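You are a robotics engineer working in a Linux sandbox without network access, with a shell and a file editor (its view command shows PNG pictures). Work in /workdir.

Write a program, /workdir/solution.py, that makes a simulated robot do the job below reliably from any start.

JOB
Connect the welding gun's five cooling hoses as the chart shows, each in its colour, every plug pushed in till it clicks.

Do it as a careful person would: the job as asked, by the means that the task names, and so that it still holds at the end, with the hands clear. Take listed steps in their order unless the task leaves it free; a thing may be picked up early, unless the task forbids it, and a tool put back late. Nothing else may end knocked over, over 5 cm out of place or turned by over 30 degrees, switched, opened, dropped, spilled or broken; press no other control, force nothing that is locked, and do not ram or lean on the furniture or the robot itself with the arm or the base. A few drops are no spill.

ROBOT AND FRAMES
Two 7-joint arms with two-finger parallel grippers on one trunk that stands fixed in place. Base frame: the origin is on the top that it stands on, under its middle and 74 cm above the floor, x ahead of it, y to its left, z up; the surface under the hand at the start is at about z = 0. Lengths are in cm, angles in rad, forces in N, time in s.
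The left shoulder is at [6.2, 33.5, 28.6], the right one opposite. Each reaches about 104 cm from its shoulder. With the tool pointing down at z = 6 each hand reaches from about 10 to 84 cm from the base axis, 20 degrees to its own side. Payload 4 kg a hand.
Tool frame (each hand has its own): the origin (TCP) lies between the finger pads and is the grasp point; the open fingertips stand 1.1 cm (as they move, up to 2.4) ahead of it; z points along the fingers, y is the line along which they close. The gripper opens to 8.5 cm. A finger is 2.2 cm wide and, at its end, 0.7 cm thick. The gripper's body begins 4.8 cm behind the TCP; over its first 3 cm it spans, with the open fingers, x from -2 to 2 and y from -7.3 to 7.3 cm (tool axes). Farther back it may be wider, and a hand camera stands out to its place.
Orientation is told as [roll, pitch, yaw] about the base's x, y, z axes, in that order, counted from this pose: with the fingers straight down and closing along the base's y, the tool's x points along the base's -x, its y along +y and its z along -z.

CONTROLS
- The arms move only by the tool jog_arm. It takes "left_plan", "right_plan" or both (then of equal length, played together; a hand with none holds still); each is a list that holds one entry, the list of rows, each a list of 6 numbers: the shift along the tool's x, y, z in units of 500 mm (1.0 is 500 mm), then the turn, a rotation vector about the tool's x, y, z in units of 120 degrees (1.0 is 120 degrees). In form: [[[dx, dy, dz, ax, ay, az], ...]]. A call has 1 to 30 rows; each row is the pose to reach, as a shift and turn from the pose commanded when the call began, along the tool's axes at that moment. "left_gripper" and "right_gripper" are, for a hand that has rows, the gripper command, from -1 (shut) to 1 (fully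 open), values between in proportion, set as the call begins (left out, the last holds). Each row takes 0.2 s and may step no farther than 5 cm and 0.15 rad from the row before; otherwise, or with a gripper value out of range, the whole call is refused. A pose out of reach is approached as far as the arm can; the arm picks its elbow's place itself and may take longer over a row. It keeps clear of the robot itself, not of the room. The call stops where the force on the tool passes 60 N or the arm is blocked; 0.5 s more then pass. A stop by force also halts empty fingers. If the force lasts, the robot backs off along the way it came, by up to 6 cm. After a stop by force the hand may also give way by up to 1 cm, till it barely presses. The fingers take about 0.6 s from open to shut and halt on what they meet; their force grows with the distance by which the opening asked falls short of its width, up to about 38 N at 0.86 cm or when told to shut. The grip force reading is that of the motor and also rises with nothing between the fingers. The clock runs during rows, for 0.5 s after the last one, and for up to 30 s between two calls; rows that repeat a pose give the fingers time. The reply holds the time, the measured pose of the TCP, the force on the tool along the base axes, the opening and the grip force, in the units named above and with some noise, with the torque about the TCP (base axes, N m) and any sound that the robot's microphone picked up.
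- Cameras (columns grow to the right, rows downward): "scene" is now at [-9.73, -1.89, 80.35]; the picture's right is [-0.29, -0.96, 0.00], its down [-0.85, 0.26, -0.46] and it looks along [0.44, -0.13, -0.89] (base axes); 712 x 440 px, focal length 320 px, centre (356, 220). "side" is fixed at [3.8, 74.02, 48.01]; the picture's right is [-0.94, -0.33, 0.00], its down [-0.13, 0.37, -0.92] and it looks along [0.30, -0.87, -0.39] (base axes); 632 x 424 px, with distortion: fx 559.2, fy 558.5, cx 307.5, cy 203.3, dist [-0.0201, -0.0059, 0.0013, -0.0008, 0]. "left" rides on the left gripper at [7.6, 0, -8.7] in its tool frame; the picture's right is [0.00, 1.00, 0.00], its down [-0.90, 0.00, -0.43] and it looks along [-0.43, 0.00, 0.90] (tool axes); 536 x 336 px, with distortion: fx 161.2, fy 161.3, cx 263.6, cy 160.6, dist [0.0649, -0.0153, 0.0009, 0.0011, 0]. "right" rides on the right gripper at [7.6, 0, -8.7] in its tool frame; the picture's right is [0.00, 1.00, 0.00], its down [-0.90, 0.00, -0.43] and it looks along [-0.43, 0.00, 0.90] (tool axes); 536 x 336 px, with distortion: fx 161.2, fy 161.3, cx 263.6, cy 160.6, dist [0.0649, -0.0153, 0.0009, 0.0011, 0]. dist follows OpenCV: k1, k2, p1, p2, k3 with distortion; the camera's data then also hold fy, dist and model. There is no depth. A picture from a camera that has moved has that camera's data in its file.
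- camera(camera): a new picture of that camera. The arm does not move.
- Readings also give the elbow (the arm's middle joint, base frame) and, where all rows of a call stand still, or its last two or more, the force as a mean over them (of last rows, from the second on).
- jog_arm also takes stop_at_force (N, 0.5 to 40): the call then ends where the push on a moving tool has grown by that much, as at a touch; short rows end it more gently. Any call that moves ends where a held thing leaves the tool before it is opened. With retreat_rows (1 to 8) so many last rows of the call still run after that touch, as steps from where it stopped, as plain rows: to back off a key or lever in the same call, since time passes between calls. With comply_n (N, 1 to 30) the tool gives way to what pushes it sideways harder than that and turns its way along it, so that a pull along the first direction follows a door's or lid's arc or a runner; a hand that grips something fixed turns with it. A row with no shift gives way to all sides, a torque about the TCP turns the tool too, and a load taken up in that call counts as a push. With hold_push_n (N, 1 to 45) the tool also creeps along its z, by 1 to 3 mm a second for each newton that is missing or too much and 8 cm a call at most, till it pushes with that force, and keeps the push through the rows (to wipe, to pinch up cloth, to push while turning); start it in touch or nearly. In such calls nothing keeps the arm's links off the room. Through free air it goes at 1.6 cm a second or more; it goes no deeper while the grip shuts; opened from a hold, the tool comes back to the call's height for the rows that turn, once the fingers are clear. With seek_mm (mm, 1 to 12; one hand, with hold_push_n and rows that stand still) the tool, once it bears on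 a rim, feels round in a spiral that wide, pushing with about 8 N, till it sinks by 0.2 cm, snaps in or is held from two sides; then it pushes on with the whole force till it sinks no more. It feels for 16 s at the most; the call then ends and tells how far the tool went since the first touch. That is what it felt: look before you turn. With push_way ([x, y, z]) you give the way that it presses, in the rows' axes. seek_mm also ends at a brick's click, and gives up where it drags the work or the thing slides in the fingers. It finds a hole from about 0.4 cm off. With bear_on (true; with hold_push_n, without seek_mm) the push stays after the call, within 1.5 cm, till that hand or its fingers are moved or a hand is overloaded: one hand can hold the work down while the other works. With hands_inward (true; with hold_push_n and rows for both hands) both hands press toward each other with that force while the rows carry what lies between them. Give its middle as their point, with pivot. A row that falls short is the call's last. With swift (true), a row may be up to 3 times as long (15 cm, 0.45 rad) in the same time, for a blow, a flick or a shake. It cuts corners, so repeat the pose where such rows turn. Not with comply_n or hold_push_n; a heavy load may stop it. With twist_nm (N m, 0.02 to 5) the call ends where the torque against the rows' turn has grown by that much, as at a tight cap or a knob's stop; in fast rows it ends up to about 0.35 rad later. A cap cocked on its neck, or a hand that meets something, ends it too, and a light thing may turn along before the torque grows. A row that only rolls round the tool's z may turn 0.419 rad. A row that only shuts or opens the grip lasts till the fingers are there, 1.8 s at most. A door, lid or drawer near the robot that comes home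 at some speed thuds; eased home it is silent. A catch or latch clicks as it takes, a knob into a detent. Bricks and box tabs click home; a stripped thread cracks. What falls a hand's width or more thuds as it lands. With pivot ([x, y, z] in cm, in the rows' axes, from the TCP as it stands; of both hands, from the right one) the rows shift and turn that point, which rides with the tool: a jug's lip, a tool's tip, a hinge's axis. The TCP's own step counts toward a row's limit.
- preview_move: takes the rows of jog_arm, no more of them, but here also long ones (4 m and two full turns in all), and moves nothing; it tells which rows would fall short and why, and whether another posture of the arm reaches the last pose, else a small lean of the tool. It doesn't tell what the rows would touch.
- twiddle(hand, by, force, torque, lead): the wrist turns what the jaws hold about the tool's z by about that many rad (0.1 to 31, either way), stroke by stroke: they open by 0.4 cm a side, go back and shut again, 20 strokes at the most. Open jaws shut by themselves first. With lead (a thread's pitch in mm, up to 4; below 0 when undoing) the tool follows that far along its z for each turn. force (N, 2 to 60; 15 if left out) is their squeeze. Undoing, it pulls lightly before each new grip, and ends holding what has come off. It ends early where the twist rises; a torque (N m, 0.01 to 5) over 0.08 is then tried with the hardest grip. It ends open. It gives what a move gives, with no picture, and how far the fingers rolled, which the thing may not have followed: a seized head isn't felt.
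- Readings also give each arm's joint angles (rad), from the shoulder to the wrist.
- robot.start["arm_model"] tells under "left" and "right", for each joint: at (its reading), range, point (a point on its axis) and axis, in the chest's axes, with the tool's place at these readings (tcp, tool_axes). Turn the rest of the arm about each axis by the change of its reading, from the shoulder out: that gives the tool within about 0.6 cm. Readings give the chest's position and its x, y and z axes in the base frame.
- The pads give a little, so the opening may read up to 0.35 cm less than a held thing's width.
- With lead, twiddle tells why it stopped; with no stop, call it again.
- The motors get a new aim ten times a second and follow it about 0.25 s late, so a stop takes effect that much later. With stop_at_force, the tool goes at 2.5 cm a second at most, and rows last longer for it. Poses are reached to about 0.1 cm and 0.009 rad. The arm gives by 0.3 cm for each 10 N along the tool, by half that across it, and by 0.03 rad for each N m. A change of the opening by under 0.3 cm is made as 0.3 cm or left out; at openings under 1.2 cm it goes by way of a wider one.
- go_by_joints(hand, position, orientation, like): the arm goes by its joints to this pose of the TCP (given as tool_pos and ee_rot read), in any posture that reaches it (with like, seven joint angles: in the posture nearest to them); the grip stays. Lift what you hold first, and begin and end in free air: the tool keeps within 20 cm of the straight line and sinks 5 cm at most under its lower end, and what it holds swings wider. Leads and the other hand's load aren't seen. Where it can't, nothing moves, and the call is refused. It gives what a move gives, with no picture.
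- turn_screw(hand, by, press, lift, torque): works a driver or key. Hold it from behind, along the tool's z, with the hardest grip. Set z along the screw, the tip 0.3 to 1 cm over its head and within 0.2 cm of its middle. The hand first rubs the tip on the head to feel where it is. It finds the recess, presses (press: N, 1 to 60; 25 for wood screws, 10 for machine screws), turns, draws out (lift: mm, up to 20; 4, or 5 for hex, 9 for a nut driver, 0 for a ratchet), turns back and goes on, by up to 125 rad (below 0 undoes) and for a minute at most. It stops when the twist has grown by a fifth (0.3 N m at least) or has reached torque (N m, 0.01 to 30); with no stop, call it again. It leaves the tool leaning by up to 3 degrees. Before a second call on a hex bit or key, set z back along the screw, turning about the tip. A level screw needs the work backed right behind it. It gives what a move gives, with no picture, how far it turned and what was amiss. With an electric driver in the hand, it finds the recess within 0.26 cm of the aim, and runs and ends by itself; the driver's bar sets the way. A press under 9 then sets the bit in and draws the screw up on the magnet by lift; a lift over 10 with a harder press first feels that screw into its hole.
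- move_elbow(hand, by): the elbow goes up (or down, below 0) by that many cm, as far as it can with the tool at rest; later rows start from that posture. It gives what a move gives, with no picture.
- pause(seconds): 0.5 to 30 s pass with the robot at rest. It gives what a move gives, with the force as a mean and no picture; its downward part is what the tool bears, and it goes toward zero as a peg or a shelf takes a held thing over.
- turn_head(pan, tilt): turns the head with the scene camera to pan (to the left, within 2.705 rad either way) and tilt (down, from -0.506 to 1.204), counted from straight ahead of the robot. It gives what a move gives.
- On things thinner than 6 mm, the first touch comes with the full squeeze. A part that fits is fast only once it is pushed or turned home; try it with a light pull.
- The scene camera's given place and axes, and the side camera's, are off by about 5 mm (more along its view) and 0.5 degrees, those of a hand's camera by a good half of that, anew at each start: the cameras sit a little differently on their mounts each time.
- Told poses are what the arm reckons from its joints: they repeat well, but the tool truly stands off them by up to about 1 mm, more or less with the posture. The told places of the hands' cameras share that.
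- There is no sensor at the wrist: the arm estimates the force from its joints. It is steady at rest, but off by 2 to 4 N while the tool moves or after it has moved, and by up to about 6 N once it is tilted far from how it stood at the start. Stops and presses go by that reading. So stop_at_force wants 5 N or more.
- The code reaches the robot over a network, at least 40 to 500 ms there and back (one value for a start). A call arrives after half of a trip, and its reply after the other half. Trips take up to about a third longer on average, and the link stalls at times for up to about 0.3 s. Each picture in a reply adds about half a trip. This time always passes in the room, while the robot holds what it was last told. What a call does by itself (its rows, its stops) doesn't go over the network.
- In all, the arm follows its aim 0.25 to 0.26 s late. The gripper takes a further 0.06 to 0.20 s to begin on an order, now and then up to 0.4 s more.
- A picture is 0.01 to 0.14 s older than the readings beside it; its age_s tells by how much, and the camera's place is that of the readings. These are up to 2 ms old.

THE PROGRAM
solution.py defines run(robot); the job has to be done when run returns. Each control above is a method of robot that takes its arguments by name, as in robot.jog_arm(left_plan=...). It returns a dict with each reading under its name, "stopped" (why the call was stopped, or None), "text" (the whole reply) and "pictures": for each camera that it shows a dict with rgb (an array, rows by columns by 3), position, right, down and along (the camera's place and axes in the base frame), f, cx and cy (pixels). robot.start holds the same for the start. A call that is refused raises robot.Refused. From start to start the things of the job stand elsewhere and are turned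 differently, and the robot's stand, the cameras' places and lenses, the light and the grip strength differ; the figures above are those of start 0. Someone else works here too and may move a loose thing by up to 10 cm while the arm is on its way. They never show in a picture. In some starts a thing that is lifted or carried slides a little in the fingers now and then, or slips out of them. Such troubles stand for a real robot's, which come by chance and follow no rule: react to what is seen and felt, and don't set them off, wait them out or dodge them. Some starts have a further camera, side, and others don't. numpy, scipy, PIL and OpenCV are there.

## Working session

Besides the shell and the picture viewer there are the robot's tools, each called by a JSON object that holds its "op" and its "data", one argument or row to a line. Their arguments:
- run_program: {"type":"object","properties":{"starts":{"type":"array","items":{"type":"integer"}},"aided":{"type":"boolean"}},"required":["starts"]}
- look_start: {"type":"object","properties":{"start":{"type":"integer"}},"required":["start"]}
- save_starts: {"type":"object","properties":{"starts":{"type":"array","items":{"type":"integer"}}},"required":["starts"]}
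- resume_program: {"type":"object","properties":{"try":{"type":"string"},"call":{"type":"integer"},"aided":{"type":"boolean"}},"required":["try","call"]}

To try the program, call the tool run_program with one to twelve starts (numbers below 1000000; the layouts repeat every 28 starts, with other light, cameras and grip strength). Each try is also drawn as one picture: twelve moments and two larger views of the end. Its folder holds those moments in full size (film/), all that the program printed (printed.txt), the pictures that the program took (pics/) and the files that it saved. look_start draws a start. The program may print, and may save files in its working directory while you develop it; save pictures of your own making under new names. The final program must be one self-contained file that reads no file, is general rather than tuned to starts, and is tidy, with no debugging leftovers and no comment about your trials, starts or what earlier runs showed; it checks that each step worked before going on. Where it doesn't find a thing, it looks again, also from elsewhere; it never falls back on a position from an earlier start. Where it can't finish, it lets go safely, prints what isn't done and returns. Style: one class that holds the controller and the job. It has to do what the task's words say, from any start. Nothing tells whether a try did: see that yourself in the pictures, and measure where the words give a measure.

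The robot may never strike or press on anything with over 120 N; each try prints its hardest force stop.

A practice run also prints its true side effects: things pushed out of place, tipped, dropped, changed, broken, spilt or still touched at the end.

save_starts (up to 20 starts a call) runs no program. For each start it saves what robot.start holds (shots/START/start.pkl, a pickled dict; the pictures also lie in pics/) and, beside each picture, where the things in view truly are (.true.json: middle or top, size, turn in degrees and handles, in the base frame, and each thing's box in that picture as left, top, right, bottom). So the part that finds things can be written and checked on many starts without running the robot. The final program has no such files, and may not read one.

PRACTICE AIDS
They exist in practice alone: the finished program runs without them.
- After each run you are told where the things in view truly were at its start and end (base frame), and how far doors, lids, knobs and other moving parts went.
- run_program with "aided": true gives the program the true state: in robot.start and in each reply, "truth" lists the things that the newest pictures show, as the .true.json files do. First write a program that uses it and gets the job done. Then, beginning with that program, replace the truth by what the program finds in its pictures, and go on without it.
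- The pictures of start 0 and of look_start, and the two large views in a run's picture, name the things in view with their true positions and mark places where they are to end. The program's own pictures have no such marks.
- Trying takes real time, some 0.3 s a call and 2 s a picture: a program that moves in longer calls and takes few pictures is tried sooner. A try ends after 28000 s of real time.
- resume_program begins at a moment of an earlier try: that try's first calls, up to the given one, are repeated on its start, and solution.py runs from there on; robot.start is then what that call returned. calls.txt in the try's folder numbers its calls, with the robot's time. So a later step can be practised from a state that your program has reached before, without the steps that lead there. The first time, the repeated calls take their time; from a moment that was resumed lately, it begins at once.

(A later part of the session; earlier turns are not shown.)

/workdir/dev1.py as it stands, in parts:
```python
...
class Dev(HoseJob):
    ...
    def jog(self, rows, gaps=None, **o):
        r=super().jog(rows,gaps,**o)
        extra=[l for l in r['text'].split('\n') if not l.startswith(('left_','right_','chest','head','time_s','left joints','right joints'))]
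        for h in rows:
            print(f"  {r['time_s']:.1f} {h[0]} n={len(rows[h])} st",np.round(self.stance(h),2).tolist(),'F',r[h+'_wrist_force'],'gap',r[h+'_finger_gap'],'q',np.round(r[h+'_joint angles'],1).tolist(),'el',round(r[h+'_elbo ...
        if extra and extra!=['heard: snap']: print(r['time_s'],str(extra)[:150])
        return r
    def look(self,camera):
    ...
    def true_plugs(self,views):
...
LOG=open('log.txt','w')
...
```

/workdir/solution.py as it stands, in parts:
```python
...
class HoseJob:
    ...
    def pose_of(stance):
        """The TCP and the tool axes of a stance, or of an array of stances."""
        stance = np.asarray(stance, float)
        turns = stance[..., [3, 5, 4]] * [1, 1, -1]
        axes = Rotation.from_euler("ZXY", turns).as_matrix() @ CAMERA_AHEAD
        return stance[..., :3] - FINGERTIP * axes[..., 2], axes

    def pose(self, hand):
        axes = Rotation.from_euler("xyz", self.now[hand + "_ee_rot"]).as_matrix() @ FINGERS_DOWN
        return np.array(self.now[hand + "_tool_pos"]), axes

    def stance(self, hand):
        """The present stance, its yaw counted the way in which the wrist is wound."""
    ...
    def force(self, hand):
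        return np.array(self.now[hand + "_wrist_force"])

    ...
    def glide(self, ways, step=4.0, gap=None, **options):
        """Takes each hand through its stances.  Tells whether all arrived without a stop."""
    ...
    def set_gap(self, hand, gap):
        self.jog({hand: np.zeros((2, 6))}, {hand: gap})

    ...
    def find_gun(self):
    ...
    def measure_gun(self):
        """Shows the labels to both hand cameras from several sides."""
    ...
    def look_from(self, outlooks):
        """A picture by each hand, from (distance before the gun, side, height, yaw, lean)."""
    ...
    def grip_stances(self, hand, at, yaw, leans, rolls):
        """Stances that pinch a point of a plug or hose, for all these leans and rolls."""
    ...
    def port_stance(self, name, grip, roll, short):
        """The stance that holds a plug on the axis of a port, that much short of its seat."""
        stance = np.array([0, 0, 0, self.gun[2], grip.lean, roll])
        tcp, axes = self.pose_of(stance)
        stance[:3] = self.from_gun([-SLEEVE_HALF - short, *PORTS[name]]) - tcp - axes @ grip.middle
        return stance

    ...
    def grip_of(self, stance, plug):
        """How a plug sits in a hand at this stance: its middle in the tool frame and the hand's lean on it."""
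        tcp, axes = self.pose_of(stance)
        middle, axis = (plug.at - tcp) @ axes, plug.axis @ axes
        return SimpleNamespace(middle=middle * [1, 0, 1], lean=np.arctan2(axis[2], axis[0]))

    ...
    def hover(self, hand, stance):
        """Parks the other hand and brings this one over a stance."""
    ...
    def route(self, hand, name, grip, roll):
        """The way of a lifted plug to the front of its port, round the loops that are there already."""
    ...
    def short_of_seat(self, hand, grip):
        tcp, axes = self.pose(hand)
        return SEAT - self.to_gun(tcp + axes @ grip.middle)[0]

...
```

```bash
cd /workdir && for r in 009_start6 009_start0 009_start3; do echo $r; grep -B2 "snap" runs/$r/log.txt | grep "^ " | sed 's/ q \[.*\] el/ el/' | cut -c1-130; done; echo; awk '$1>250 && $1<274' runs/009_start0/log.txt | grep "^ " | cut -c1-200
```

```text
009_start6
  56.2 l n=2 st [45.07, -5.48, 5.45, -0.0, 0.29, -0.0] F [-0.5, -0.4, -1.9] gap 1.55 el 17 
  58.8 l n=9 st [46.79, -5.45, 5.55, -0.0, 0.29, 0.0] F [-14.3, 2.5, 2.0] gap 1.55 el 18 
  60.1 l n=3 st [47.29, -5.46, 5.54, -0.0, 0.28, 0.01] F [-19.2, 3.4, 2.2] gap 1.55 el 18  heard: snap
  154.8 r n=2 st [45.0, 9.97, 4.03, -0.0, 0.3, -0.0] F [-1.1, 0.7, -0.1] gap 1.55 el 0 
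  157.4 r n=9 st [46.78, 9.91, 4.22, -0.0, 0.3, -0.0] F [-12.8, -3.7, 5.0] gap 1.55 el 0 
  158.8 r n=3 st [47.29, 9.94, 4.19, -0.0, 0.29, -0.0] F [-16.0, -3.7, 6.1] gap 1.55 el 0  heard: snap
  200.5 l n=2 st [45.05, -0.45, 5.67, 0.0, 0.3, 0.0] F [-1.3, -1.7, -1.7] gap 1.6 el 2 
  203.1 l n=9 st [46.83, -0.48, 5.64, 0.0, 0.29, 0.0] F [-14.4, -0.5, 2.6] gap 1.6 el 1 
  204.4 l n=3 st [47.33, -0.45, 5.63, -0.0, 0.28, 0.0] F [-16.9, -0.6, 1.8] gap 1.6 el 1  heard: snap
  250.3 r n=3 st [46.81, 5.62, 4.04, 0.0, 0.27, -0.0] F [-23.1, -3.0, 5.5] gap 1.6 el -3 
  251.5 r n=2 st [46.9, 5.61, 4.02, 0.0, 0.27, -0.01] F [-28.8, -4.4, 7.4] gap 1.6 el -3 
  252.6 r n=2 st [47.39, 5.63, 3.95, 0.0, 0.26, -0.01] F [-27.6, -5.2, 7.0] gap 1.6 el -3  heard: snap
  352.1 l n=2 st [45.14, 14.24, 4.17, -0.0, 0.3, 0.0] F [-0.6, -1.6, -2.0] gap 1.55 el 27 
  354.4 l n=8 st [46.78, 14.24, 4.09, -0.01, 0.29, 0.01] F [-15.5, 0.2, 3.6] gap 1.55 el 28 
  355.7 l n=3 st [47.26, 14.24, 4.1, -0.0, 0.29, 0.01] F [-20.1, 1.3, 4.3] gap 1.55 el 28  heard: snap
  399.2 l n=8 st [46.72, -25.05, 3.23, -0.0, 0.3, 0.01] F [-11.1, 2.7, 1.3] gap 1.6 el 5 
  400.5 l n=3 st [46.92, -25.07, 3.25, -0.01, 0.29, 0.01] F [-18.5, 7.7, 3.4] gap 1.55 el 5 
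  401.7 l n=2 st [47.33, -25.06, 3.23, -0.01, 0.29, 0.01] F [-21.0, 7.0, 4.1] gap 1.55 el 4  heard: snap
  445.0 r n=2 st [45.14, 18.54, 4.18, 0.0, 0.3, -0.0] F [-2.5, 0.0, -1.2] gap 1.55 el 2 
  447.5 r n=9 st [46.87, 18.52, 4.1, 0.0, 0.29, -0.01] F [-14.2, -4.4, 3.5] gap 1.55 el 3 
  448.8 r n=3 st [47.41, 18.52, 4.1, 0.0, 0.29, -0.01] F [-17.3, -5.5, 3.6] gap 1.55 el 2  heard: snap
009_start0
  54.1 r n=2 st [45.19, -10.47, 5.93, 0.0, 0.34, -0.0] F [-1.0, 1.9, -0.9] gap 1.56 el -11 
  56.4 r n=8 st [46.71, -10.48, 5.84, 0.0, 0.33, -0.0] F [-16.0, 1.9, 3.2] gap 1.56 el -11 
  57.6 r n=3 st [47.21, -10.47, 5.81, 0.0, 0.32, -0.0] F [-20.2, 0.8, 4.5] gap 1.56 el -11  heard: snap
  133.6 l n=2 st [45.18, 4.92, 4.27, 0.0, 0.3, 0.0] F [-2.1, -2.1, 0.6] gap 1.6 el 17 
  135.8 l n=8 st [46.75, 4.83, 4.26, 0.0, 0.29, 0.0] F [-14.2, -1.5, 2.7] gap 1.56 el 17 
  137.0 l n=3 st [47.32, 4.88, 4.25, -0.0, 0.29, 0.0] F [-19.8, -0.6, 6.9] gap 1.56 el 18  heard: snap
  220.4 r n=2 st [45.04, 0.58, 4.11, 0.0, 0.3, 0.0] F [-0.7, 2.0, -0.8] gap 1.56 el -2 
  222.8 r n=9 st [46.66, 0.62, 4.04, 0.0, 0.29, -0.0] F [-15.0, 1.6, 4.0] gap 1.56 el -2 
  224.0 r n=3 st [47.15, 0.62, 4.04, 0.0, 0.29, -0.0] F [-20.2, -1.1, 6.4] gap 1.56 el -2  heard: snap
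  301.5 l n=2 st [45.1, 9.28, 4.06, 0.0, 0.3, 0.0] F [-0.9, 0.5, -1.1] gap 1.56 el 20 
  304.1 l n=9 st [46.79, 9.17, 4.11, -0.0, 0.28, 0.01] F [-15.2, -1.7, 4.7] gap 1.56 el 20 
  305.3 l n=3 st [47.27, 9.18, 4.09, -0.0, 0.28, 0.01] F [-22.5, 0.0, 7.5] gap 1.56 el 21  heard: snap
  383.7 r n=2 st [45.17, 13.47, 4.17, 0.0, 0.3, -0.0] F [-0.1, 0.8, -1.8] gap 1.56 el 2 
  385.9 r n=8 st [46.74, 13.49, 4.07, 0.0, 0.29, -0.0] F [-13.5, -1.3, 0.8] gap 1.56 el 2 
  387.2 r n=3 st [47.22, 13.52, 4.1, -0.0, 0.29, -0.01] F [-18.3, -4.2, 2.8] gap 1.56 el 3  heard: snap
  425.5 l n=2 st [45.16, -20.79, 8.73, 0.0, 0.3, 0.0] F [-2.8, -2.0, 0.0] gap 1.6 el 3 
  427.8 l n=8 st [46.72, -20.82, 8.78, -0.0, 0.29, 0.0] F [-13.9, 4.2, 2.4] gap 1.6 el 3 
  429.0 l n=3 st [47.22, -20.83, 8.78, -0.0, 0.28, 0.01] F [-17.9, 5.4, 4.6] gap 1.6 el 3  heard: snap
009_start3
  63.9 l n=3 st [46.77, -5.47, 5.75, -0.0, 0.27, 0.01] F [-25.3, 7.5, 7.1] gap 1.56 el 18 
  65.2 l n=2 st [46.83, -5.48, 5.74, -0.01, 0.27, 0.02] F [-31.3, 9.3, 9.6] gap 1.56 el 18 
  66.4 l n=2 st [47.36, -5.48, 5.7, -0.0, 0.27, 0.02] F [-28.3, 8.5, 8.9] gap 1.56 el 18  heard: snap
  108.0 l n=2 st [45.32, -11.45, 8.55, 0.0, 0.47, -0.0] F [-1.2, 1.1, -1.4] gap 1.6 el 14 
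  110.6 l n=9 st [46.92, -11.46, 8.57, -0.0, 0.46, 0.0] F [-14.6, 6.1, 2.2] gap 1.6 el 14 
  112.1 l n=3 st [47.4, -11.47, 8.62, -0.0, 0.46, 0.0] F [-19.8, 7.9, 3.9] gap 1.6 el 14  heard: snap
  151.7 l n=2 st [45.17, 9.98, 4.1, -0.0, 0.3, 0.0] F [0.6, 0.8, -1.2] gap 1.56 el 28 
  154.3 l n=9 st [46.88, 9.93, 4.14, -0.0, 0.29, 0.0] F [-14.3, 2.4, 3.4] gap 1.56 el 28 
  155.8 l n=3 st [47.36, 9.94, 4.13, -0.0, 0.29, 0.0] F [-19.5, 3.2, 4.7] gap 1.56 el 29  heard: snap
  202.5 l n=3 st [45.2, -0.51, 5.63, 0.0, 0.3, 0.0] F [-0.2, 0.9, -1.0] gap 1.6 el 23 
  205.0 l n=8 st [46.76, -0.47, 5.56, -0.0, 0.29, 0.0] F [-12.8, 3.7, 0.9] gap 1.6 el 23 
  206.4 l n=3 st [47.28, -0.47, 5.56, -0.0, 0.28, 0.01] F [-18.0, 5.4, 3.5] gap 1.6 el 24  heard: snap

  250.8 l n=13 st [23.31, -31.28, 9.56, -1.36, 0.3, -0.0] F [0.7, -0.8, 0.8] gap 2.99 q [1.1, 0.8, -0.3, 1.3, 0.3, 0.7, -0.2] el 5 
  251.8 l n=2 st [23.2, -31.25, 2.48, -1.36, 0.3, 0.0] F [-0.8, -0.1, 2.2] gap 2.99 q [1.1, 0.9, -0.3, 1.4, 0.4, 0.6, -0.2] el 3 
  253.0 l n=3 st [23.22, -31.23, 0.84, -1.36, 0.3, -0.0] F [-0.4, 1.4, 8.2] gap 3.04 q [1.2, 0.9, -0.3, 1.4, 0.4, 0.6, -0.2] el 2 
  254.8 l n=2 st [23.05, -31.43, 0.96, -1.36, 0.3, -0.0] F [-4.3, -0.3, 9.7] gap 1.6 q [1.2, 0.9, -0.3, 1.4, 0.4, 0.6, -0.2] el 2 
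  256.0 l n=2 st [23.48, -30.99, 3.29, -1.36, 0.3, 0.0] F [-1.1, -1.5, -1.8] gap 1.6 q [1.1, 0.9, -0.3, 1.4, 0.4, 0.6, -0.2] el 3 
  260.0 l n=16 st [44.0, -25.73, 3.65, 0.0, 0.3, 0.0] F [-1.3, -0.5, -0.4] gap 1.6 q [1.2, 1.1, 0.2, 1.0, 0.1, 1.0, -1.2] el -1 
  261.2 l n=2 st [45.22, -25.73, 3.61, 0.0, 0.3, 0.0] F [-1.7, -2.1, -0.5] gap 1.6 q [1.2, 1.1, 0.2, 0.9, 0.1, 1.0, -1.2] el -1 
  263.4 l n=8 st [46.62, -25.81, 3.51, -0.0, 0.29, 0.01] F [-11.6, 2.3, 2.6] gap 1.56 q [1.2, 1.1, 0.2, 0.9, 0.1, 1.1, -1.1] el -1 
  264.6 l n=3 st [46.68, -25.83, 3.51, -0.01, 0.28, 0.01] F [-20.3, 3.2, 5.5] gap 1.56 q [1.1, 1.1, 0.2, 0.8, 0.1, 1.1, -1.1] el -1 
  265.6 l n=2 st [46.74, -25.87, 3.5, -0.01, 0.27, 0.01] F [-25.2, 7.6, 5.6] gap 1.56 q [1.1, 1.1, 0.2, 0.8, 0.1, 1.1, -1.1] el -1 
  266.6 l n=2 st [47.06, -25.83, 3.43, -0.0, 0.27, 0.01] F [-27.3, 7.5, 6.0] gap 1.56 q [1.1, 1.1, 0.2, 0.8, 0.1, 1.1, -1.1] el -1 
  267.8 l n=2 st [47.35, -25.82, 3.37, -0.01, 0.26, 0.01] F [-29.0, 6.7, 5.2] gap 1.56 q [1.1, 1.1, 0.2, 0.8, 0.1, 1.1, -1.1] el -1 
  269.8 l n=7 st [47.38, -25.81, 3.39, -0.0, 0.3, -0.0] F [-2.0, -3.5, -4.6] gap 1.56 q [1.1, 1.1, 0.2, 0.9, 0.1, 1.0, -1.1] el -1 
  271.2 l n=2 st [47.43, -25.71, 3.57, -0.0, 0.3, -0.0] F [-1.1, -0.8, 0.6] gap 3.04 q [1.1, 1.1, 0.2, 0.9, 0.1, 1.0, -1.1] el -1 
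  273.1 l n=6 st [43.3, -25.71, 17.98, -0.0, 0.3, -0.0] F [-0.1, -1.3, 0.1] gap 3.04 q [1.2, 0.9, 0.2, 0.8, 0.1, 1.3, -1.1] el 2 
```

```bash
cd /workdir && for r in 009_start6 009_start0 009_start2 009_start3; do echo $r; ls -l --time-style=full-iso runs/$r/view0[01]0.pkl runs/$r/log.txt runs/$r/solution.py runs/$r/film.png | awk '{print $7,$9}'; done
```

```text
009_start6
00:00:00.000000000 runs/009_start6/film.png
03:27:28.468868063 runs/009_start6/log.txt
03:11:34.997387424 runs/009_start6/solution.py
03:11:37.120681042 runs/009_start6/view000.pkl
03:12:18.631232053 runs/009_start6/view010.pkl
009_start0
00:00:00.000000000 runs/009_start0/film.png
03:22:55.524022824 runs/009_start0/log.txt
03:11:35.932531623 runs/009_start0/solution.py
03:11:38.092579018 runs/009_start0/view000.pkl
03:12:16.981398773 runs/009_start0/view010.pkl
009_start2
00:00:00.000000000 runs/009_start2/film.png
03:13:37.997862550 runs/009_start2/log.txt
03:11:32.105534625 runs/009_start2/solution.py
03:11:34.472827825 runs/009_start2/view000.pkl
03:12:14.220593098 runs/009_start2/view010.pkl
009_start3
00:00:00.000000000 runs/009_start3/film.png
03:17:07.652716307 runs/009_start3/log.txt
03:11:31.073161547 runs/009_start3/solution.py
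03:11:33.454635810 runs/009_start3/view000.pkl
03:12:15.649168060 runs/009_start3/view010.pkl
```

```bash
cd /workdir && cat > show.py <<'E'
import sys; from lv import *
# show.py out cols scale run n n n ...
out,cols,scale,run=sys.argv[1],int(sys.argv[2]),float(sys.argv[3]),sys.argv[4]
ims=[]
for n in sys.argv[5:]:
    if ':' in n: run,n=n.split(':')
    v=lv(f'runs/{run}/view{int(n):03d}.pkl')
    im=cv2.resize(v.rgb[...,::-1].astype(np.uint8),None,fx=scale,fy=scale,interpolation=cv2.INTER_CUBIC)
    cv2.putText(im,f'{n} {v.camera} {v.tag}',(4,14),0,0.5,(0,255,0),1); ims.append(im)
H=max(i.shape[0] for i in ims);W=max(i.shape[1] for i in ims)
M=np.zeros(((len(ims)+cols-1)//cols*H,cols*W,3),np.uint8)
for k,i in enumerate(ims): M[k//cols*H:k//cols*H+i.shape[0],k%cols*W:k%cols*W+i.shape[1]]=i
cv2.imwrite(out,M)
E
python3 show.py v/a.png 2 1.3 009_start0 70 71 72 73 74 75
```

```text
(no output)
```

View /workdir/v/a.png

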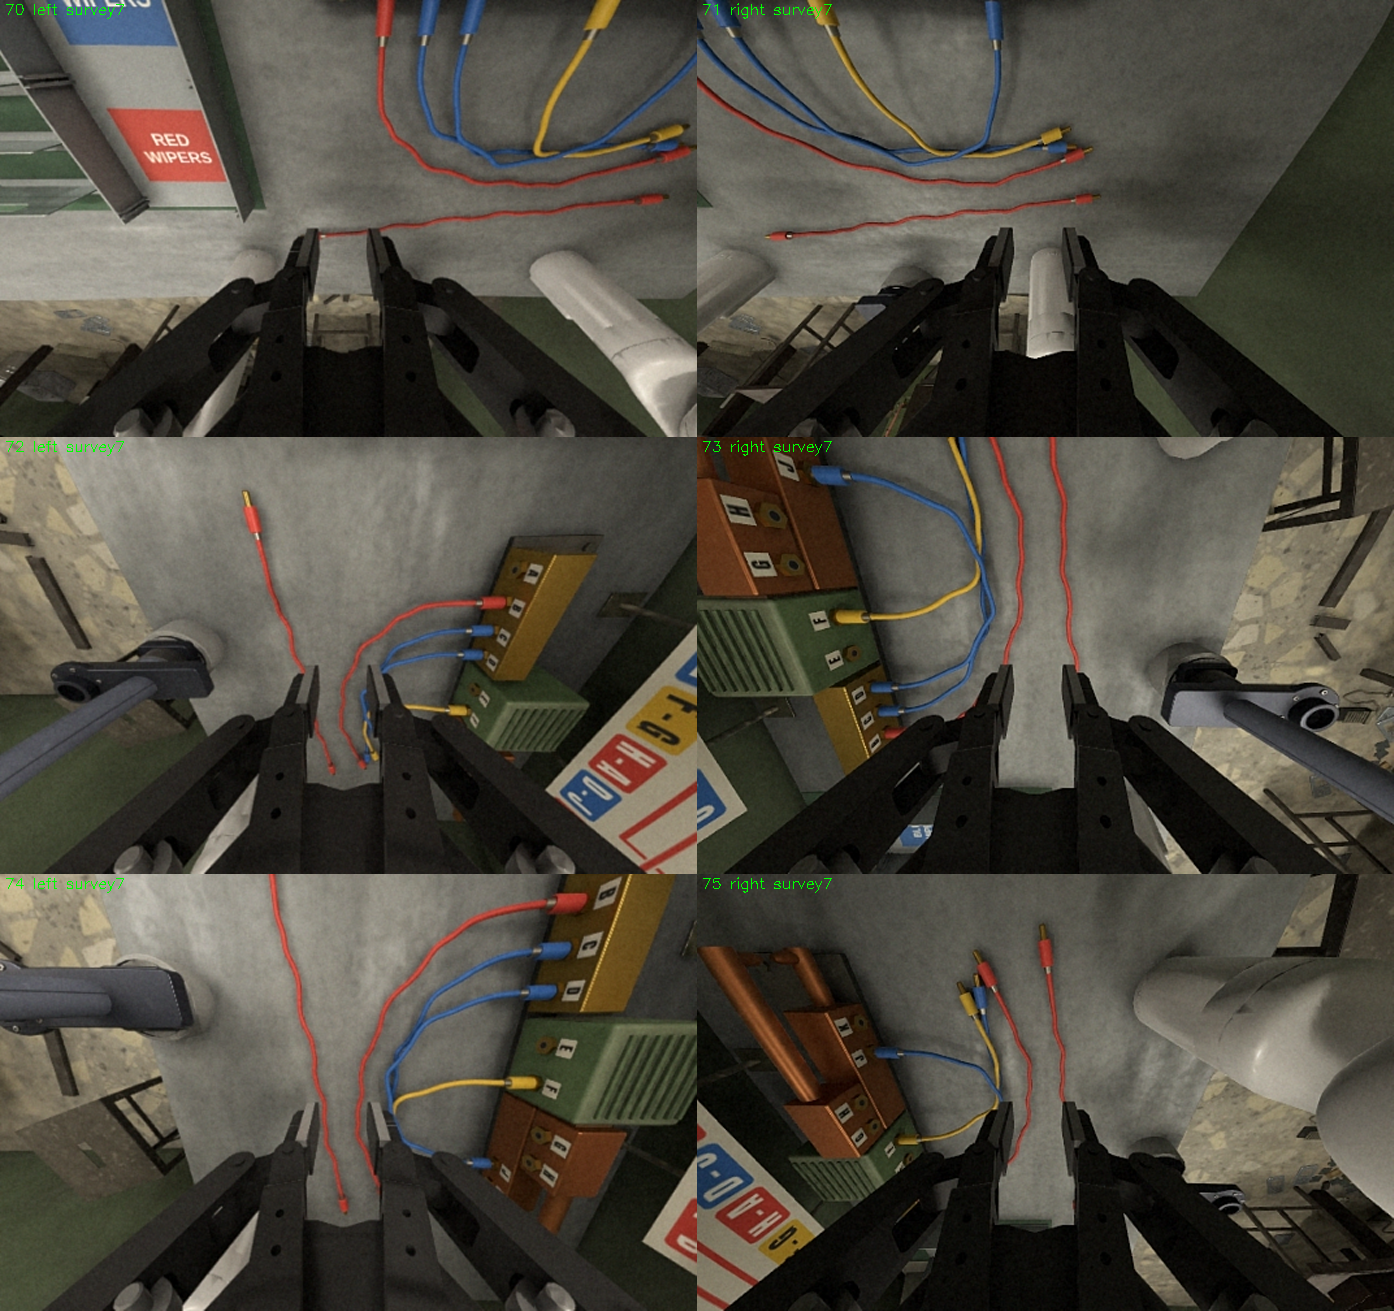

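```bash
cd /workdir && awk '$1>283 && $1<298' runs/009_start6/log.txt | grep "^ " | cut -c1-200; grep "^J" runs/009_start6/log.txt | cut -c1-400; python3 show.py v/a.png 2 1.3 009_start6 53 57 59 60 14 15
```

```text
  283.6 l n=2 st [18.19, -25.56, 2.45, -2.02, 0.31, 0.0] F [-0.5, 0.5, -2.0] gap 3.04 q [0.7, 1.2, -1.1, 1.5, 1.1, 0.9, -0.0] el 9 
  284.9 l n=3 st [18.17, -25.4, 0.52, -2.02, 0.3, 0.0] F [0.0, 1.4, 2.0] gap 3.04 q [0.7, 1.2, -1.1, 1.6, 1.1, 0.8, -0.1] el 9 
  290.8 l n=2 st [18.1, -25.43, 0.61, -2.03, 0.31, 0.0] F [-0.2, -0.7, 3.5] gap 1.55 q [0.7, 1.2, -1.1, 1.6, 1.2, 0.8, -0.0] el 9 
  292.0 l n=2 st [18.19, -25.31, 3.29, -2.0, 0.29, -0.01] F [0.6, 0.2, -2.2] gap 1.55 q [0.7, 1.1, -1.1, 1.5, 1.1, 0.9, -0.0] el 9 
  297.1 l n=20 st [44.12, -20.84, 3.45, -0.0, 0.3, -0.0] F [-2.2, 0.3, -1.7] gap 1.6 q [0.8, 1.0, -0.6, 1.2, 0.9, 1.1, -1.6] el 7 
J [('b', 0, [18.1, -25.6, 0.8], -2.02), ('y', 6, [14.9, 4.0, 0.9], 2.97), ('r', 9, [20.2, 21.9, 0.8], 2.0), ('r', 9, [18.7, -33.9, 0.9], -1.65), ('r', 12, [31.8, 26.5, 0.8], 1.53), ('r', 12, [21.9, -30.7, 0.8], -1.87)]
```

View /workdir/v/a.png

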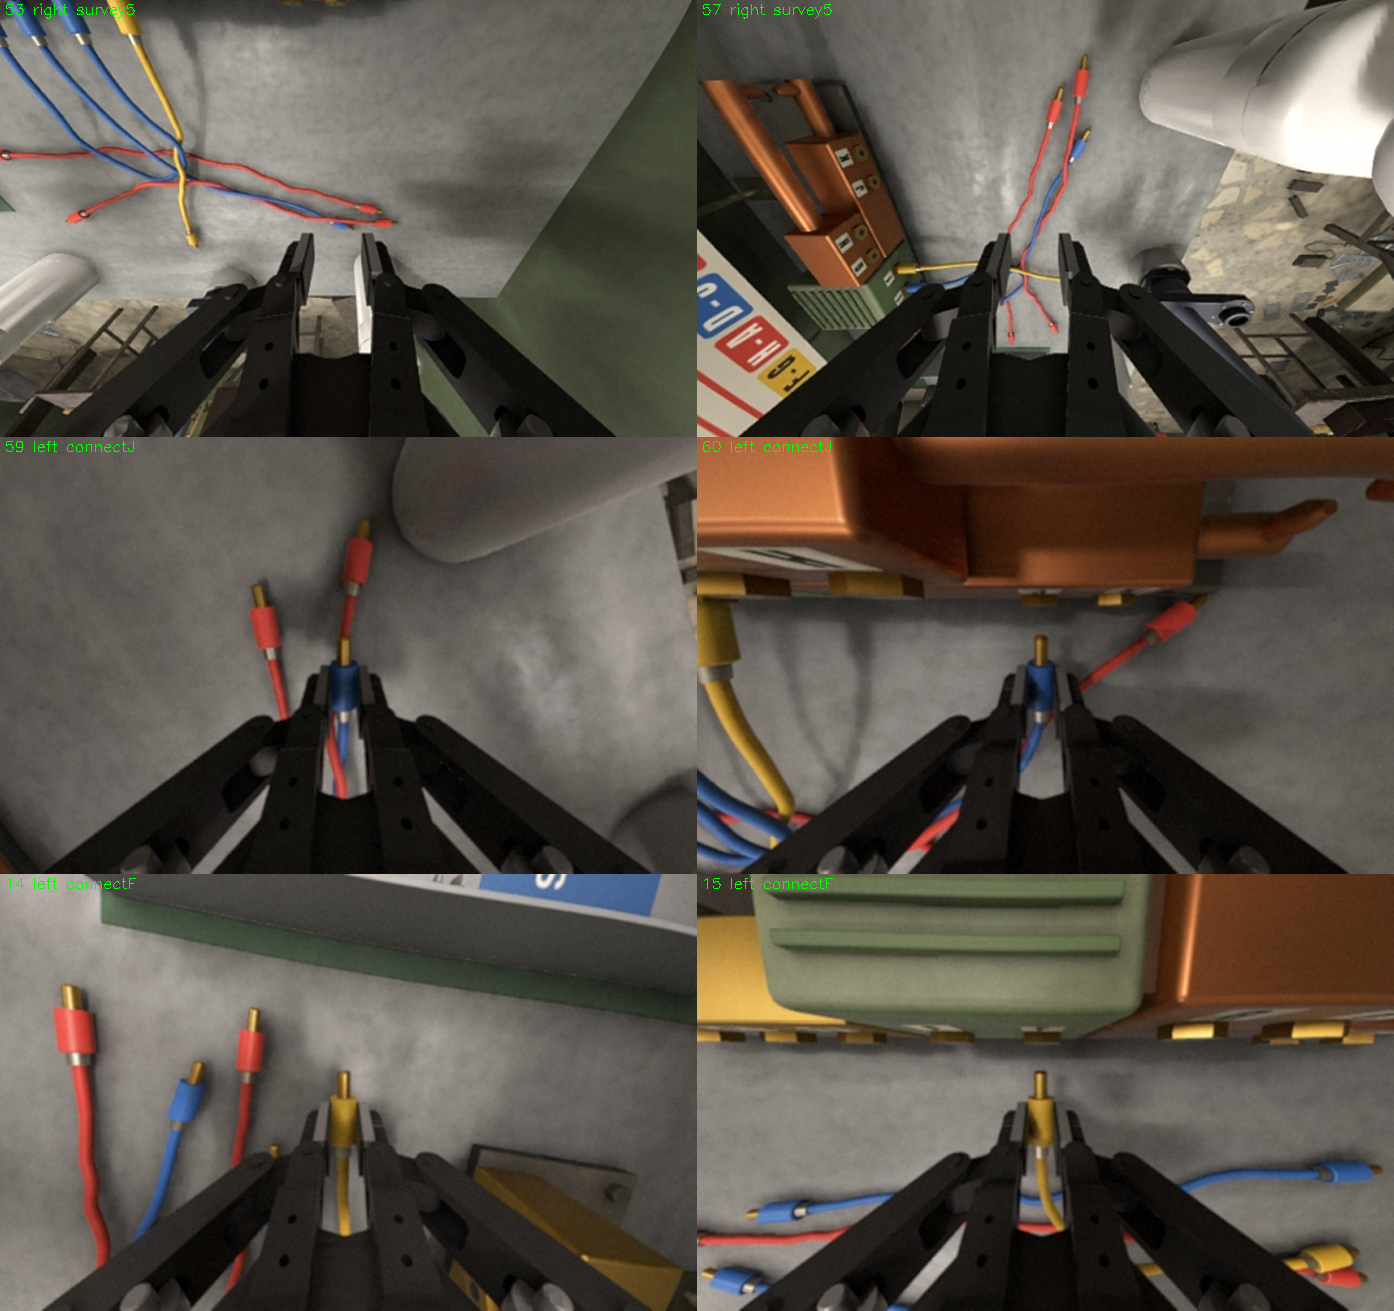

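```bash
cd /workdir && tail -32 runs/009_start6/calls.txt | cut -c1-120
```

```text
263 465.2 s camera
264 465.5 s camera
265 469.4 s jog_arm
266 472.8 s jog_arm
267 476.1 s jog_arm
268 477.2 s jog_arm
269 478.4 s jog_arm
270 479.9 s jog_arm
271 481.1 s jog_arm
272 481.4 s camera
273 485.0 s jog_arm
274 488.1 s jog_arm
275 488.4 s camera
276 489.6 s jog_arm
277 492.2 s jog_arm
278 493.5 s jog_arm
279 494.7 s jog_arm
280 495.8 s jog_arm
281 497.0 s jog_arm
282 499.5 s jog_arm
283 501.4 s jog_arm
284 503.3 s jog_arm
285 506.5 s jog_arm
286 506.8 s camera
287 507.1 s camera
288 511.9 s jog_arm
289 512.1 s camera
290 512.5 s camera
291 514.5 s jog_arm
292 514.8 s camera
293 515.1 s camera
294 515.5 s camera
```

```bash
cd /workdir && cat > dev2.py <<'E'
class Exp(Dev):
    def trial(self,hand,name,grip,off,mode):
        st=self.port_stance(name,grip,0,1.9)
        tcp,ax=self.pose_of(st); tip=tcp+ax@grip.middle+np.array([3,0,0])
        st[3:]+=off[2:]
        tcp,ax2=self.pose_of(st); tip2=tcp+ax2@grip.middle+ax2@ax.T@np.array([3,0,0])
        st[:3]+=tip-tip2+[0,off[0],off[1]]
        self.glide({hand:[st]},step=0.8); self.glide({hand:[st]})
        rest=self.force(hand); goal=self.pose(hand)[1]; inward=np.array([1.,0,0]); tool=goal.T
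        out=[]; snap=False
        if mode in('plain','null'):
            for step in (2.2,0.5,0.4,0.4,0.4,0.4):
                load=self.force(hand)-rest
                side=(load-inward*(load@inward))*0.03*(mode=='null')
                turn=Rotation.from_matrix(self.pose(hand)[1].T@goal).as_rotvec()*(mode=='null')
                n=int(step/0.3)+1
                r=self.jog({hand:[np.r_[tool@(inward*step*k/n+side),turn] for k in range(1,n+1)]})
                out.append((round(float(self.short_of_seat(hand,grip)),2),(self.force(hand)-rest).round().astype(int).tolist()))
                if 'snap' in r.get('heard',''): snap=True;break
                if out[-1][1][0]<-30 or (out[-1][0]>1.1 and out[-1][1][0]<-20): break
        elif mode=='comply':
            for step in (2.2,0.5,0.4,0.4,0.4,0.4):
                n=int(step/0.3)+1
                r=self.jog({hand:[np.r_[tool@(inward*step*k/n),0,0,0] for k in range(1,n+1)]},comply_n=4)
                out.append((round(float(self.short_of_seat(hand,grip)),2),(self.force(hand)-rest).round().astype(int).tolist()))
                if 'snap' in r.get('heard',''): snap=True;break
                if out[-1][1][0]<-30 or (out[-1][0]>1.1 and out[-1][1][0]<-20): break
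        pull=[]
        for k in range(12):
            r=self.jog({hand:[np.r_[tool@(-inward*0.25*j),0,0,0] for j in (1,2)]})
            pull.append(int((self.force(hand)-rest)[0])); 
            if 'pop' in r.get('heard',''): pull.append('pop')
            if self.short_of_seat(hand,grip)>2.0: break
        v=self.look(hand); T=v.truth['things'] if isinstance(v.truth,dict) else v.truth
        c=min((np.array(t['centre']) for t in T if 'plug' in t['name']),key=lambda c:np.linalg.norm(c-v.tcp))
        print(off,mode,'SNAP' if snap else 'no',out,max(p for p in pull if p!='pop'),((c-v.tcp)@v.tool).round(2).tolist(),flush=True)
    def run(self):
        self.furniture=[((-6,-5.5,0),(9,5.5,14))]
        self.find_gun(); self.measure_gun(); print(self.gun)
        plugs=self.true_plugs(self.look_from(((22,6,33,1.57,-0.1),(25,-30,33,-1.57,0.1))))
        p=max((p for p in plugs if p.colour=='yellow'),key=lambda p:p.at[1]); hand='left'; name='F'
        st=self.grip_stances(hand,p.at-0.3*p.axis,np.arctan2(p.axis[1],p.axis[0]),[0.15],[0])[0][0]
        self.hover(hand,st); self.glide({hand:[st+[0,0,2,0,0,0]]}); self.glide({hand:[st]},step=1.0)
        st=self.stance(hand); self.set_gap(hand,0); grip=self.grip_of(st,p); print(grip)
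        self.glide({hand:[st+[0,0,3,0,0,0]]},step=1.5); self.glide({hand:self.route(hand,name,grip,0)},step=3.0)
        for off in ((0,0,0,0,0),(0,-.15,0,0,0),(0.15,0,0,0,0),(0,0,0,0.07,0),(0,0,0,-0.07,0),(0,0,0.07,0,0),(0,0.25,0,0,0),(0,-0.25,0,0,0),(0,0,0,0.14,0),(-0.35,0,0,0,0)):
            for mode in ('null','plain')+(('comply',) if off in((0,0,0,0,0),(0,0,0,0.07,0),(0,-.15,0,0,0)) else ()):
                self.trial(hand,name,grip,off,mode)
def run(robot):
    try: Exp(robot).run()
    finally: LOG.flush()
E
cat src/*.py dev1.py dev2.py | sed 's/if extra and extra!=/if 0 and extra!=/' > solution.py
```

```text
(no output)
```

{"op": "run_program", "data": {
  "starts": [6,3],
  "aided": true
}}

```text
start 6: the program ran to its end; ended at 363 s after 285 calls; force stops 0; side effects: hose yellow4 a is still touched; picture: runs/010_start6/film.png
truly, at the start (base frame, cm): blue cooling hose middle [23.2, -1.0, 0.7]; blue hose plug middle [27.6, 22.5, 0.8], turned 165.0 degrees; blue hose plug middle [20.1, -24.5, 0.8], turned -10.0 degrees; blue cooling hose middle [35.8, -6.9, 0.4]; blue hose plug middle [34.3, 17.0, 0.8], turned -178.0 degrees; blue hose plug middle [38.4, -30.7, 0.8], turned 8.0 degrees; yellow cooling hose middle [41.4, 6.6, 0.5]; yellow hose plug middle [38.7, 23.8, 0.8], turned 178.0 degrees; yellow hose plug middle [43.5, -10.7, 0.8], turned 180.0 degrees; red cooling hose middle [21.6, -3.2, 1.1]; red hose plug middle [20.0, 26.1, 0.8], turned 7.0 degrees; red hose plug middle [22.9, -32.4, 0.8], turned 173.0 degrees; red cooling hose middle [31.7, -2.7, 0.4]; red hose plug middle [31.6, 26.7, 0.8], turned 4.0 degrees; red hose plug middle [30.7, -32.1, 0.8], turned 0.0 degrees
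truly, at the end (base frame, cm): blue cooling hose middle [23.2, -1.0, 0.7]; blue hose plug middle [27.6, 22.5, 0.8], turned 165.0 degrees; blue hose plug middle [20.1, -24.5, 0.8], turned -10.0 degrees; blue cooling hose middle [35.7, -6.9, 0.4]; blue hose plug middle [34.3, 17.0, 0.8], turned -174.0 degrees; blue hose plug middle [38.3, -30.7, 0.8], turned 4.0 degrees; yellow cooling hose middle [32.9, -14.2, 3.3]; yellow hose plug middle [45.6, -5.9, 6.0], turned 4.0 degrees; yellow hose plug middle [28.3, -29.7, 0.8], turned 3.0 degrees; red cooling hose middle [21.6, -3.2, 1.1]; red hose plug middle [20.0, 26.1, 0.8], turned 7.0 degrees; red hose plug middle [22.9, -32.4, 0.8], turned 173.0 degrees; red cooling hose middle [30.4, -2.7, 0.4]; red hose plug middle [31.6, 26.6, 0.8], turned -2.0 degrees; red hose plug middle [26.6, -31.8, 0.8], turned -6.0 degrees
[4.84324059e+01 1.85540457e+01 8.89815343e-04]
namespace(middle=array([0.27389057, 0.        , 1.97423371]), lean=np.float64(0.152))
(0, 0, 0, 0, 0) null SNAP [(0.68, [-11, 5, 4]), (0.57, [-16, 3, 3]), (0.13, [-15, 1, 0])] 14 [0.62, 0.01, 2.02]
(0, 0, 0, 0, 0) plain SNAP [(0.67, [-12, 3, 6]), (0.55, [-18, 5, 8]), (0.16, [-17, 4, 7])] 8 [0.6, 0.06, 2.06]
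(0, 0, 0, 0, 0) comply SNAP [(0.66, [-12, 3, 3]), (0.56, [-19, 4, 6]), (0.15, [-18, 5, 6])] 4 [0.65, -0.04, 2.06]
(0, -0.15, 0, 0, 0) null SNAP [(0.67, [-12, 4, 5]), (0.57, [-15, 3, 4]), (0.14, [-12, 0, 2])] 15 [0.6, 0.03, 2.03]
(0, -0.15, 0, 0, 0) plain SNAP [(0.7, [-13, 2, 5]), (0.56, [-19, 4, 6]), (0.12, [-18, 4, 7])] 13 [0.58, 0.05, 1.95]
(0, -0.15, 0, 0, 0) comply SNAP [(0.72, [-13, 4, 3]), (0.62, [-18, 4, 7]), (0.18, [-16, 3, 4])] 13 [0.64, 0.04, 2.01]
(0.15, 0, 0, 0, 0) null SNAP [(0.72, [-9, -1, 0]), (0.62, [-16, 0, 3]), (0.56, [-23, 3, 4]), (0.52, [-26, 2, 2]), (0.09, [-24, 0, 1])] 12 [0.64, 0.03, 2.01]
(0.15, 0, 0, 0, 0) plain SNAP [(0.66, [-10, 0, 4]), (0.56, [-16, 1, 6]), (0.12, [-15, 3, 5])] 8 [0.55, 0.04, 1.94]
(0, 0, 0, 0.07, 0) null no [(1.07, [-17, 5, 4]), (1.03, [-24, 4, 5]), (0.97, [-27, 4, 2]), (0.94, [-32, 2, 1])] 21 [0.61, 0.09, 2.01]
(0, 0, 0, 0.07, 0) plain no [(1.6, [-28, 5, 10])] 2 [0.56, 0.03, 1.89]
(0, 0, 0, 0.07, 0) comply SNAP [(0.64, [-10, 2, 4]), (0.54, [-16, 2, 6]), (0.1, [-16, 3, 7])] 9 [0.57, -0.03, 2.02]
(0, 0, 0, -0.07, 0) null no [(1.27, [-21, 6, 7])] 0 [0.61, 0.04, 1.95]
(0, 0, 0, -0.07, 0) plain no [(1.27, [-23, 6, 8])] -1 [0.57, 0.04, 1.95]
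(0, 0, 0.07, 0, 0) null no [(1.23, [-18, 2, 7]), (1.12, [-24, 4, 7])] 2 [0.61, 0.03, 2.0]
(0, 0, 0.07, 0, 0) plain no [(1.27, [-17, 3, 1]), (1.13, [-26, 7, 9])] 1 [0.56, 0.07, 1.96]
(0, 0.25, 0, 0, 0) null no [(1.03, [-16, 2, 0]), (0.88, [-22, 3, 3]), (0.82, [-27, 3, 3]), (0.75, [-32, 4, 4])] 7 [0.6, -0.01, 1.98]
(0, 0.25, 0, 0, 0) plain no [(1.18, [-17, 5, 3]), (1.15, [-25, 7, 5])] 4 [0.52, 0.07, 1.94]
(0, -0.25, 0, 0, 0) null no [(1.66, [-26, 7, 8])] 1 [0.57, 0.07, 1.94]
(0, -0.25, 0, 0, 0) plain no [(1.67, [-27, 7, 8])] 0 [0.59, 0.04, 1.96]
(0, 0, 0, 0.14, 0) null no [(1.69, [-26, 6, 8])] 1 [0.56, -0.01, 1.96]
(0, 0, 0, 0.14, 0) plain no [(1.69, [-28, 6, 7])] 0 [0.61, 0.01, 2.0]
(-0.35, 0, 0, 0, 0) null no [(1.68, [-25, 6, 6])] 0 [0.54, 0.06, 1.95]
(-0.35, 0, 0, 0, 0) plain no [(1.7, [-25, 5, 7])] 2 [0.6, 0.05, 1.97]

start 3: the program ran to its end; ended at 379 s after 281 calls; force stops 0; side effects: hose yellow4 a is still touched; picture: runs/010_start3/film.png
truly, at the start (base frame, cm): blue cooling hose middle [25.6, -15.6, 0.4]; blue hose plug middle [28.6, 8.2, 0.8], turned 172.0 degrees; blue hose plug middle [23.7, -39.4, 0.8], turned -3.0 degrees; blue cooling hose middle [36.9, -0.5, 0.4]; blue hose plug middle [38.6, 23.3, 0.8], turned 174.0 degrees; blue hose plug middle [36.3, -24.4, 0.8], turned 1.0 degrees; yellow cooling hose middle [42.8, -4.3, 0.5]; yellow hose plug middle [43.3, 13.1, 0.8], turned 167.0 degrees; yellow hose plug middle [41.8, -21.7, 0.8], turned 169.0 degrees; red cooling hose middle [22.3, -1.0, 0.4]; red hose plug middle [20.7, 28.3, 0.8], turned 6.0 degrees; red hose plug middle [22.9, -30.4, 0.8], turned 3.0 degrees; red cooling hose middle [34.2, -6.9, 0.4]; red hose plug middle [32.2, 22.4, 0.8], turned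 7.0 degrees; red hose plug middle [35.3, -36.3, 0.8], turned 4.0 degrees
truly, at the end (base frame, cm): blue cooling hose middle [25.6, -15.6, 0.4]; blue hose plug middle [28.6, 8.2, 0.8], turned 172.0 degrees; blue hose plug middle [23.7, -39.4, 0.8], turned -3.0 degrees; blue cooling hose middle [37.0, -1.7, 0.4]; blue hose plug middle [38.4, 22.2, 0.8], turned 179.0 degrees; blue hose plug middle [36.0, -25.6, 0.8], turned -179.0 degrees; yellow cooling hose middle [34.7, -13.1, 3.8]; yellow hose plug middle [45.2, -5.9, 6.1], turned 16.0 degrees; yellow hose plug middle [39.8, -25.5, 0.9], turned 69.0 degrees; red cooling hose middle [22.3, -1.0, 0.4]; red hose plug middle [20.7, 28.3, 0.8], turned 6.0 degrees; red hose plug middle [22.9, -30.4, 0.8], turned 3.0 degrees; red cooling hose middle [34.2, -7.0, 0.4]; red hose plug middle [32.2, 22.4, 0.8], turned 3.0 degrees; red hose plug middle [35.3, -36.4, 0.8], turned 3.0 degrees
 4.84562022e+01  1.84930588e+01 -9.42090572e-05]
namespace(middle=array([0.29102546, 0.        , 2.05395693]), lean=np.float64(0.14499663537293217))
(0, 0, 0, 0, 0) null SNAP [(0.76, [-12, 2, 1]), (0.62, [-18, 3, 1]), (0.18, [-17, 2, 1])] 9 [0.69, -0.01, 1.96]
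(0, 0, 0, 0, 0) plain SNAP [(0.73, [-14, 4, 3]), (0.71, [-21, 5, 5]), (0.17, [-19, 5, 4])] 8 [0.64, 0.03, 2.02]
(0, 0, 0, 0, 0) comply SNAP [(0.67, [-14, 4, 3]), (0.57, [-19, 5, 4]), (0.18, [-20, 5, 4])] 8 [0.66, 0.03, 2.03]
(0, -0.15, 0, 0, 0) null SNAP [(0.7, [-12, 3, 4]), (0.59, [-17, 3, 4]), (0.16, [-16, 1, 3])] 10 [0.67, 0.01, 1.99]
(0, -0.15, 0, 0, 0) plain SNAP [(0.71, [-12, 2, 2]), (0.59, [-18, 5, 7]), (0.17, [-17, 4, 5])] 10 [0.67, 0.05, 2.02]
(0, -0.15, 0, 0, 0) comply SNAP [(0.71, [-12, 3, 3]), (0.59, [-18, 4, 6]), (0.17, [-17, 5, 6])] 9 [0.62, -0.04, 1.96]
(0.15, 0, 0, 0, 0) null SNAP [(0.71, [-11, 0, 1]), (0.57, [-16, 0, 2]), (0.15, [-15, 0, 2])] 10 [0.68, 0.04, 2.0]
(0.15, 0, 0, 0, 0) plain SNAP [(0.71, [-12, 2, 2]), (0.63, [-18, 2, 4]), (0.62, [-23, 4, 6]), (0.14, [-21, 4, 5])] 9 [0.59, 0.01, 2.02]
(0, 0, 0, 0.07, 0) null no [(1.17, [-18, 4, 4]), (1.16, [-26, 4, 5])] 13 [0.59, 0.02, 2.08]
(0, 0, 0, 0.07, 0) plain SNAP [(0.87, [-13, 6, 6]), (0.77, [-20, 7, 7]), (0.69, [-25, 9, 10]), (0.53, [-28, 10, 12]), (0.11, [-28, 10, 11])] 17 [0.63, 0.02, 1.97]
(0, 0, 0, 0.07, 0) comply SNAP [(0.75, [-12, 3, 2]), (0.62, [-18, 5, 7]), (0.49, [-23, 6, 8]), (0.1, [-23, 5, 8])] 13 [0.57, 0.01, 1.94]
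(0, 0, 0, -0.07, 0) null no [(1.28, [-19, 6, 6]), (1.24, [-25, 4, 4])] 3 [0.66, -0.0, 1.98]
(0, 0, 0, -0.07, 0) plain no [(1.3, [-20, 7, 7]), (1.28, [-26, 8, 10])] 1 [0.64, 0.01, 1.92]
(0, 0, 0.07, 0, 0) null no [(1.24, [-20, 6, 6]), (1.14, [-27, 6, 5])] 0 [0.6, 0.06, 1.89]
(0, 0, 0.07, 0, 0) plain no [(1.26, [-20, 5, 5]), (1.23, [-27, 8, 10])] 0 [0.66, 0.04, 1.99]
(0, 0.25, 0, 0, 0) null no [(1.17, [-18, 4, 3]), (1.08, [-23, 3, 2]), (1.04, [-28, 2, 2]), (0.96, [-32, 2, 2])] 11 [0.65, 0.01, 2.0]
(0, 0.25, 0, 0, 0) plain no [(1.28, [-20, 6, 7]), (1.26, [-28, 8, 10])] 0 [0.67, 0.04, 1.94]
(0, -0.25, 0, 0, 0) null no [(1.72, [-27, 6, 9])] 0 [0.63, 0.01, 1.97]
(0, -0.25, 0, 0, 0) plain no [(1.67, [-27, 6, 8])] 0 [0.62, -0.01, 1.95]
(0, 0, 0, 0.14, 0) null no [(1.68, [-26, 5, 7])] 0 [0.55, 0.05, 1.99]
(0, 0, 0, 0.14, 0) plain no [(1.63, [-25, 7, 8])] 6 [0.56, 0.06, 1.99]
(-0.35, 0, 0, 0, 0) null no [(1.7, [-25, 6, 7])] 1 [0.58, 0.05, 1.92]
(-0.35, 0, 0, 0, 0) plain no [(1.69, [-25, 3, 5])] 1 [0.64, -0.01, 1.97]
```

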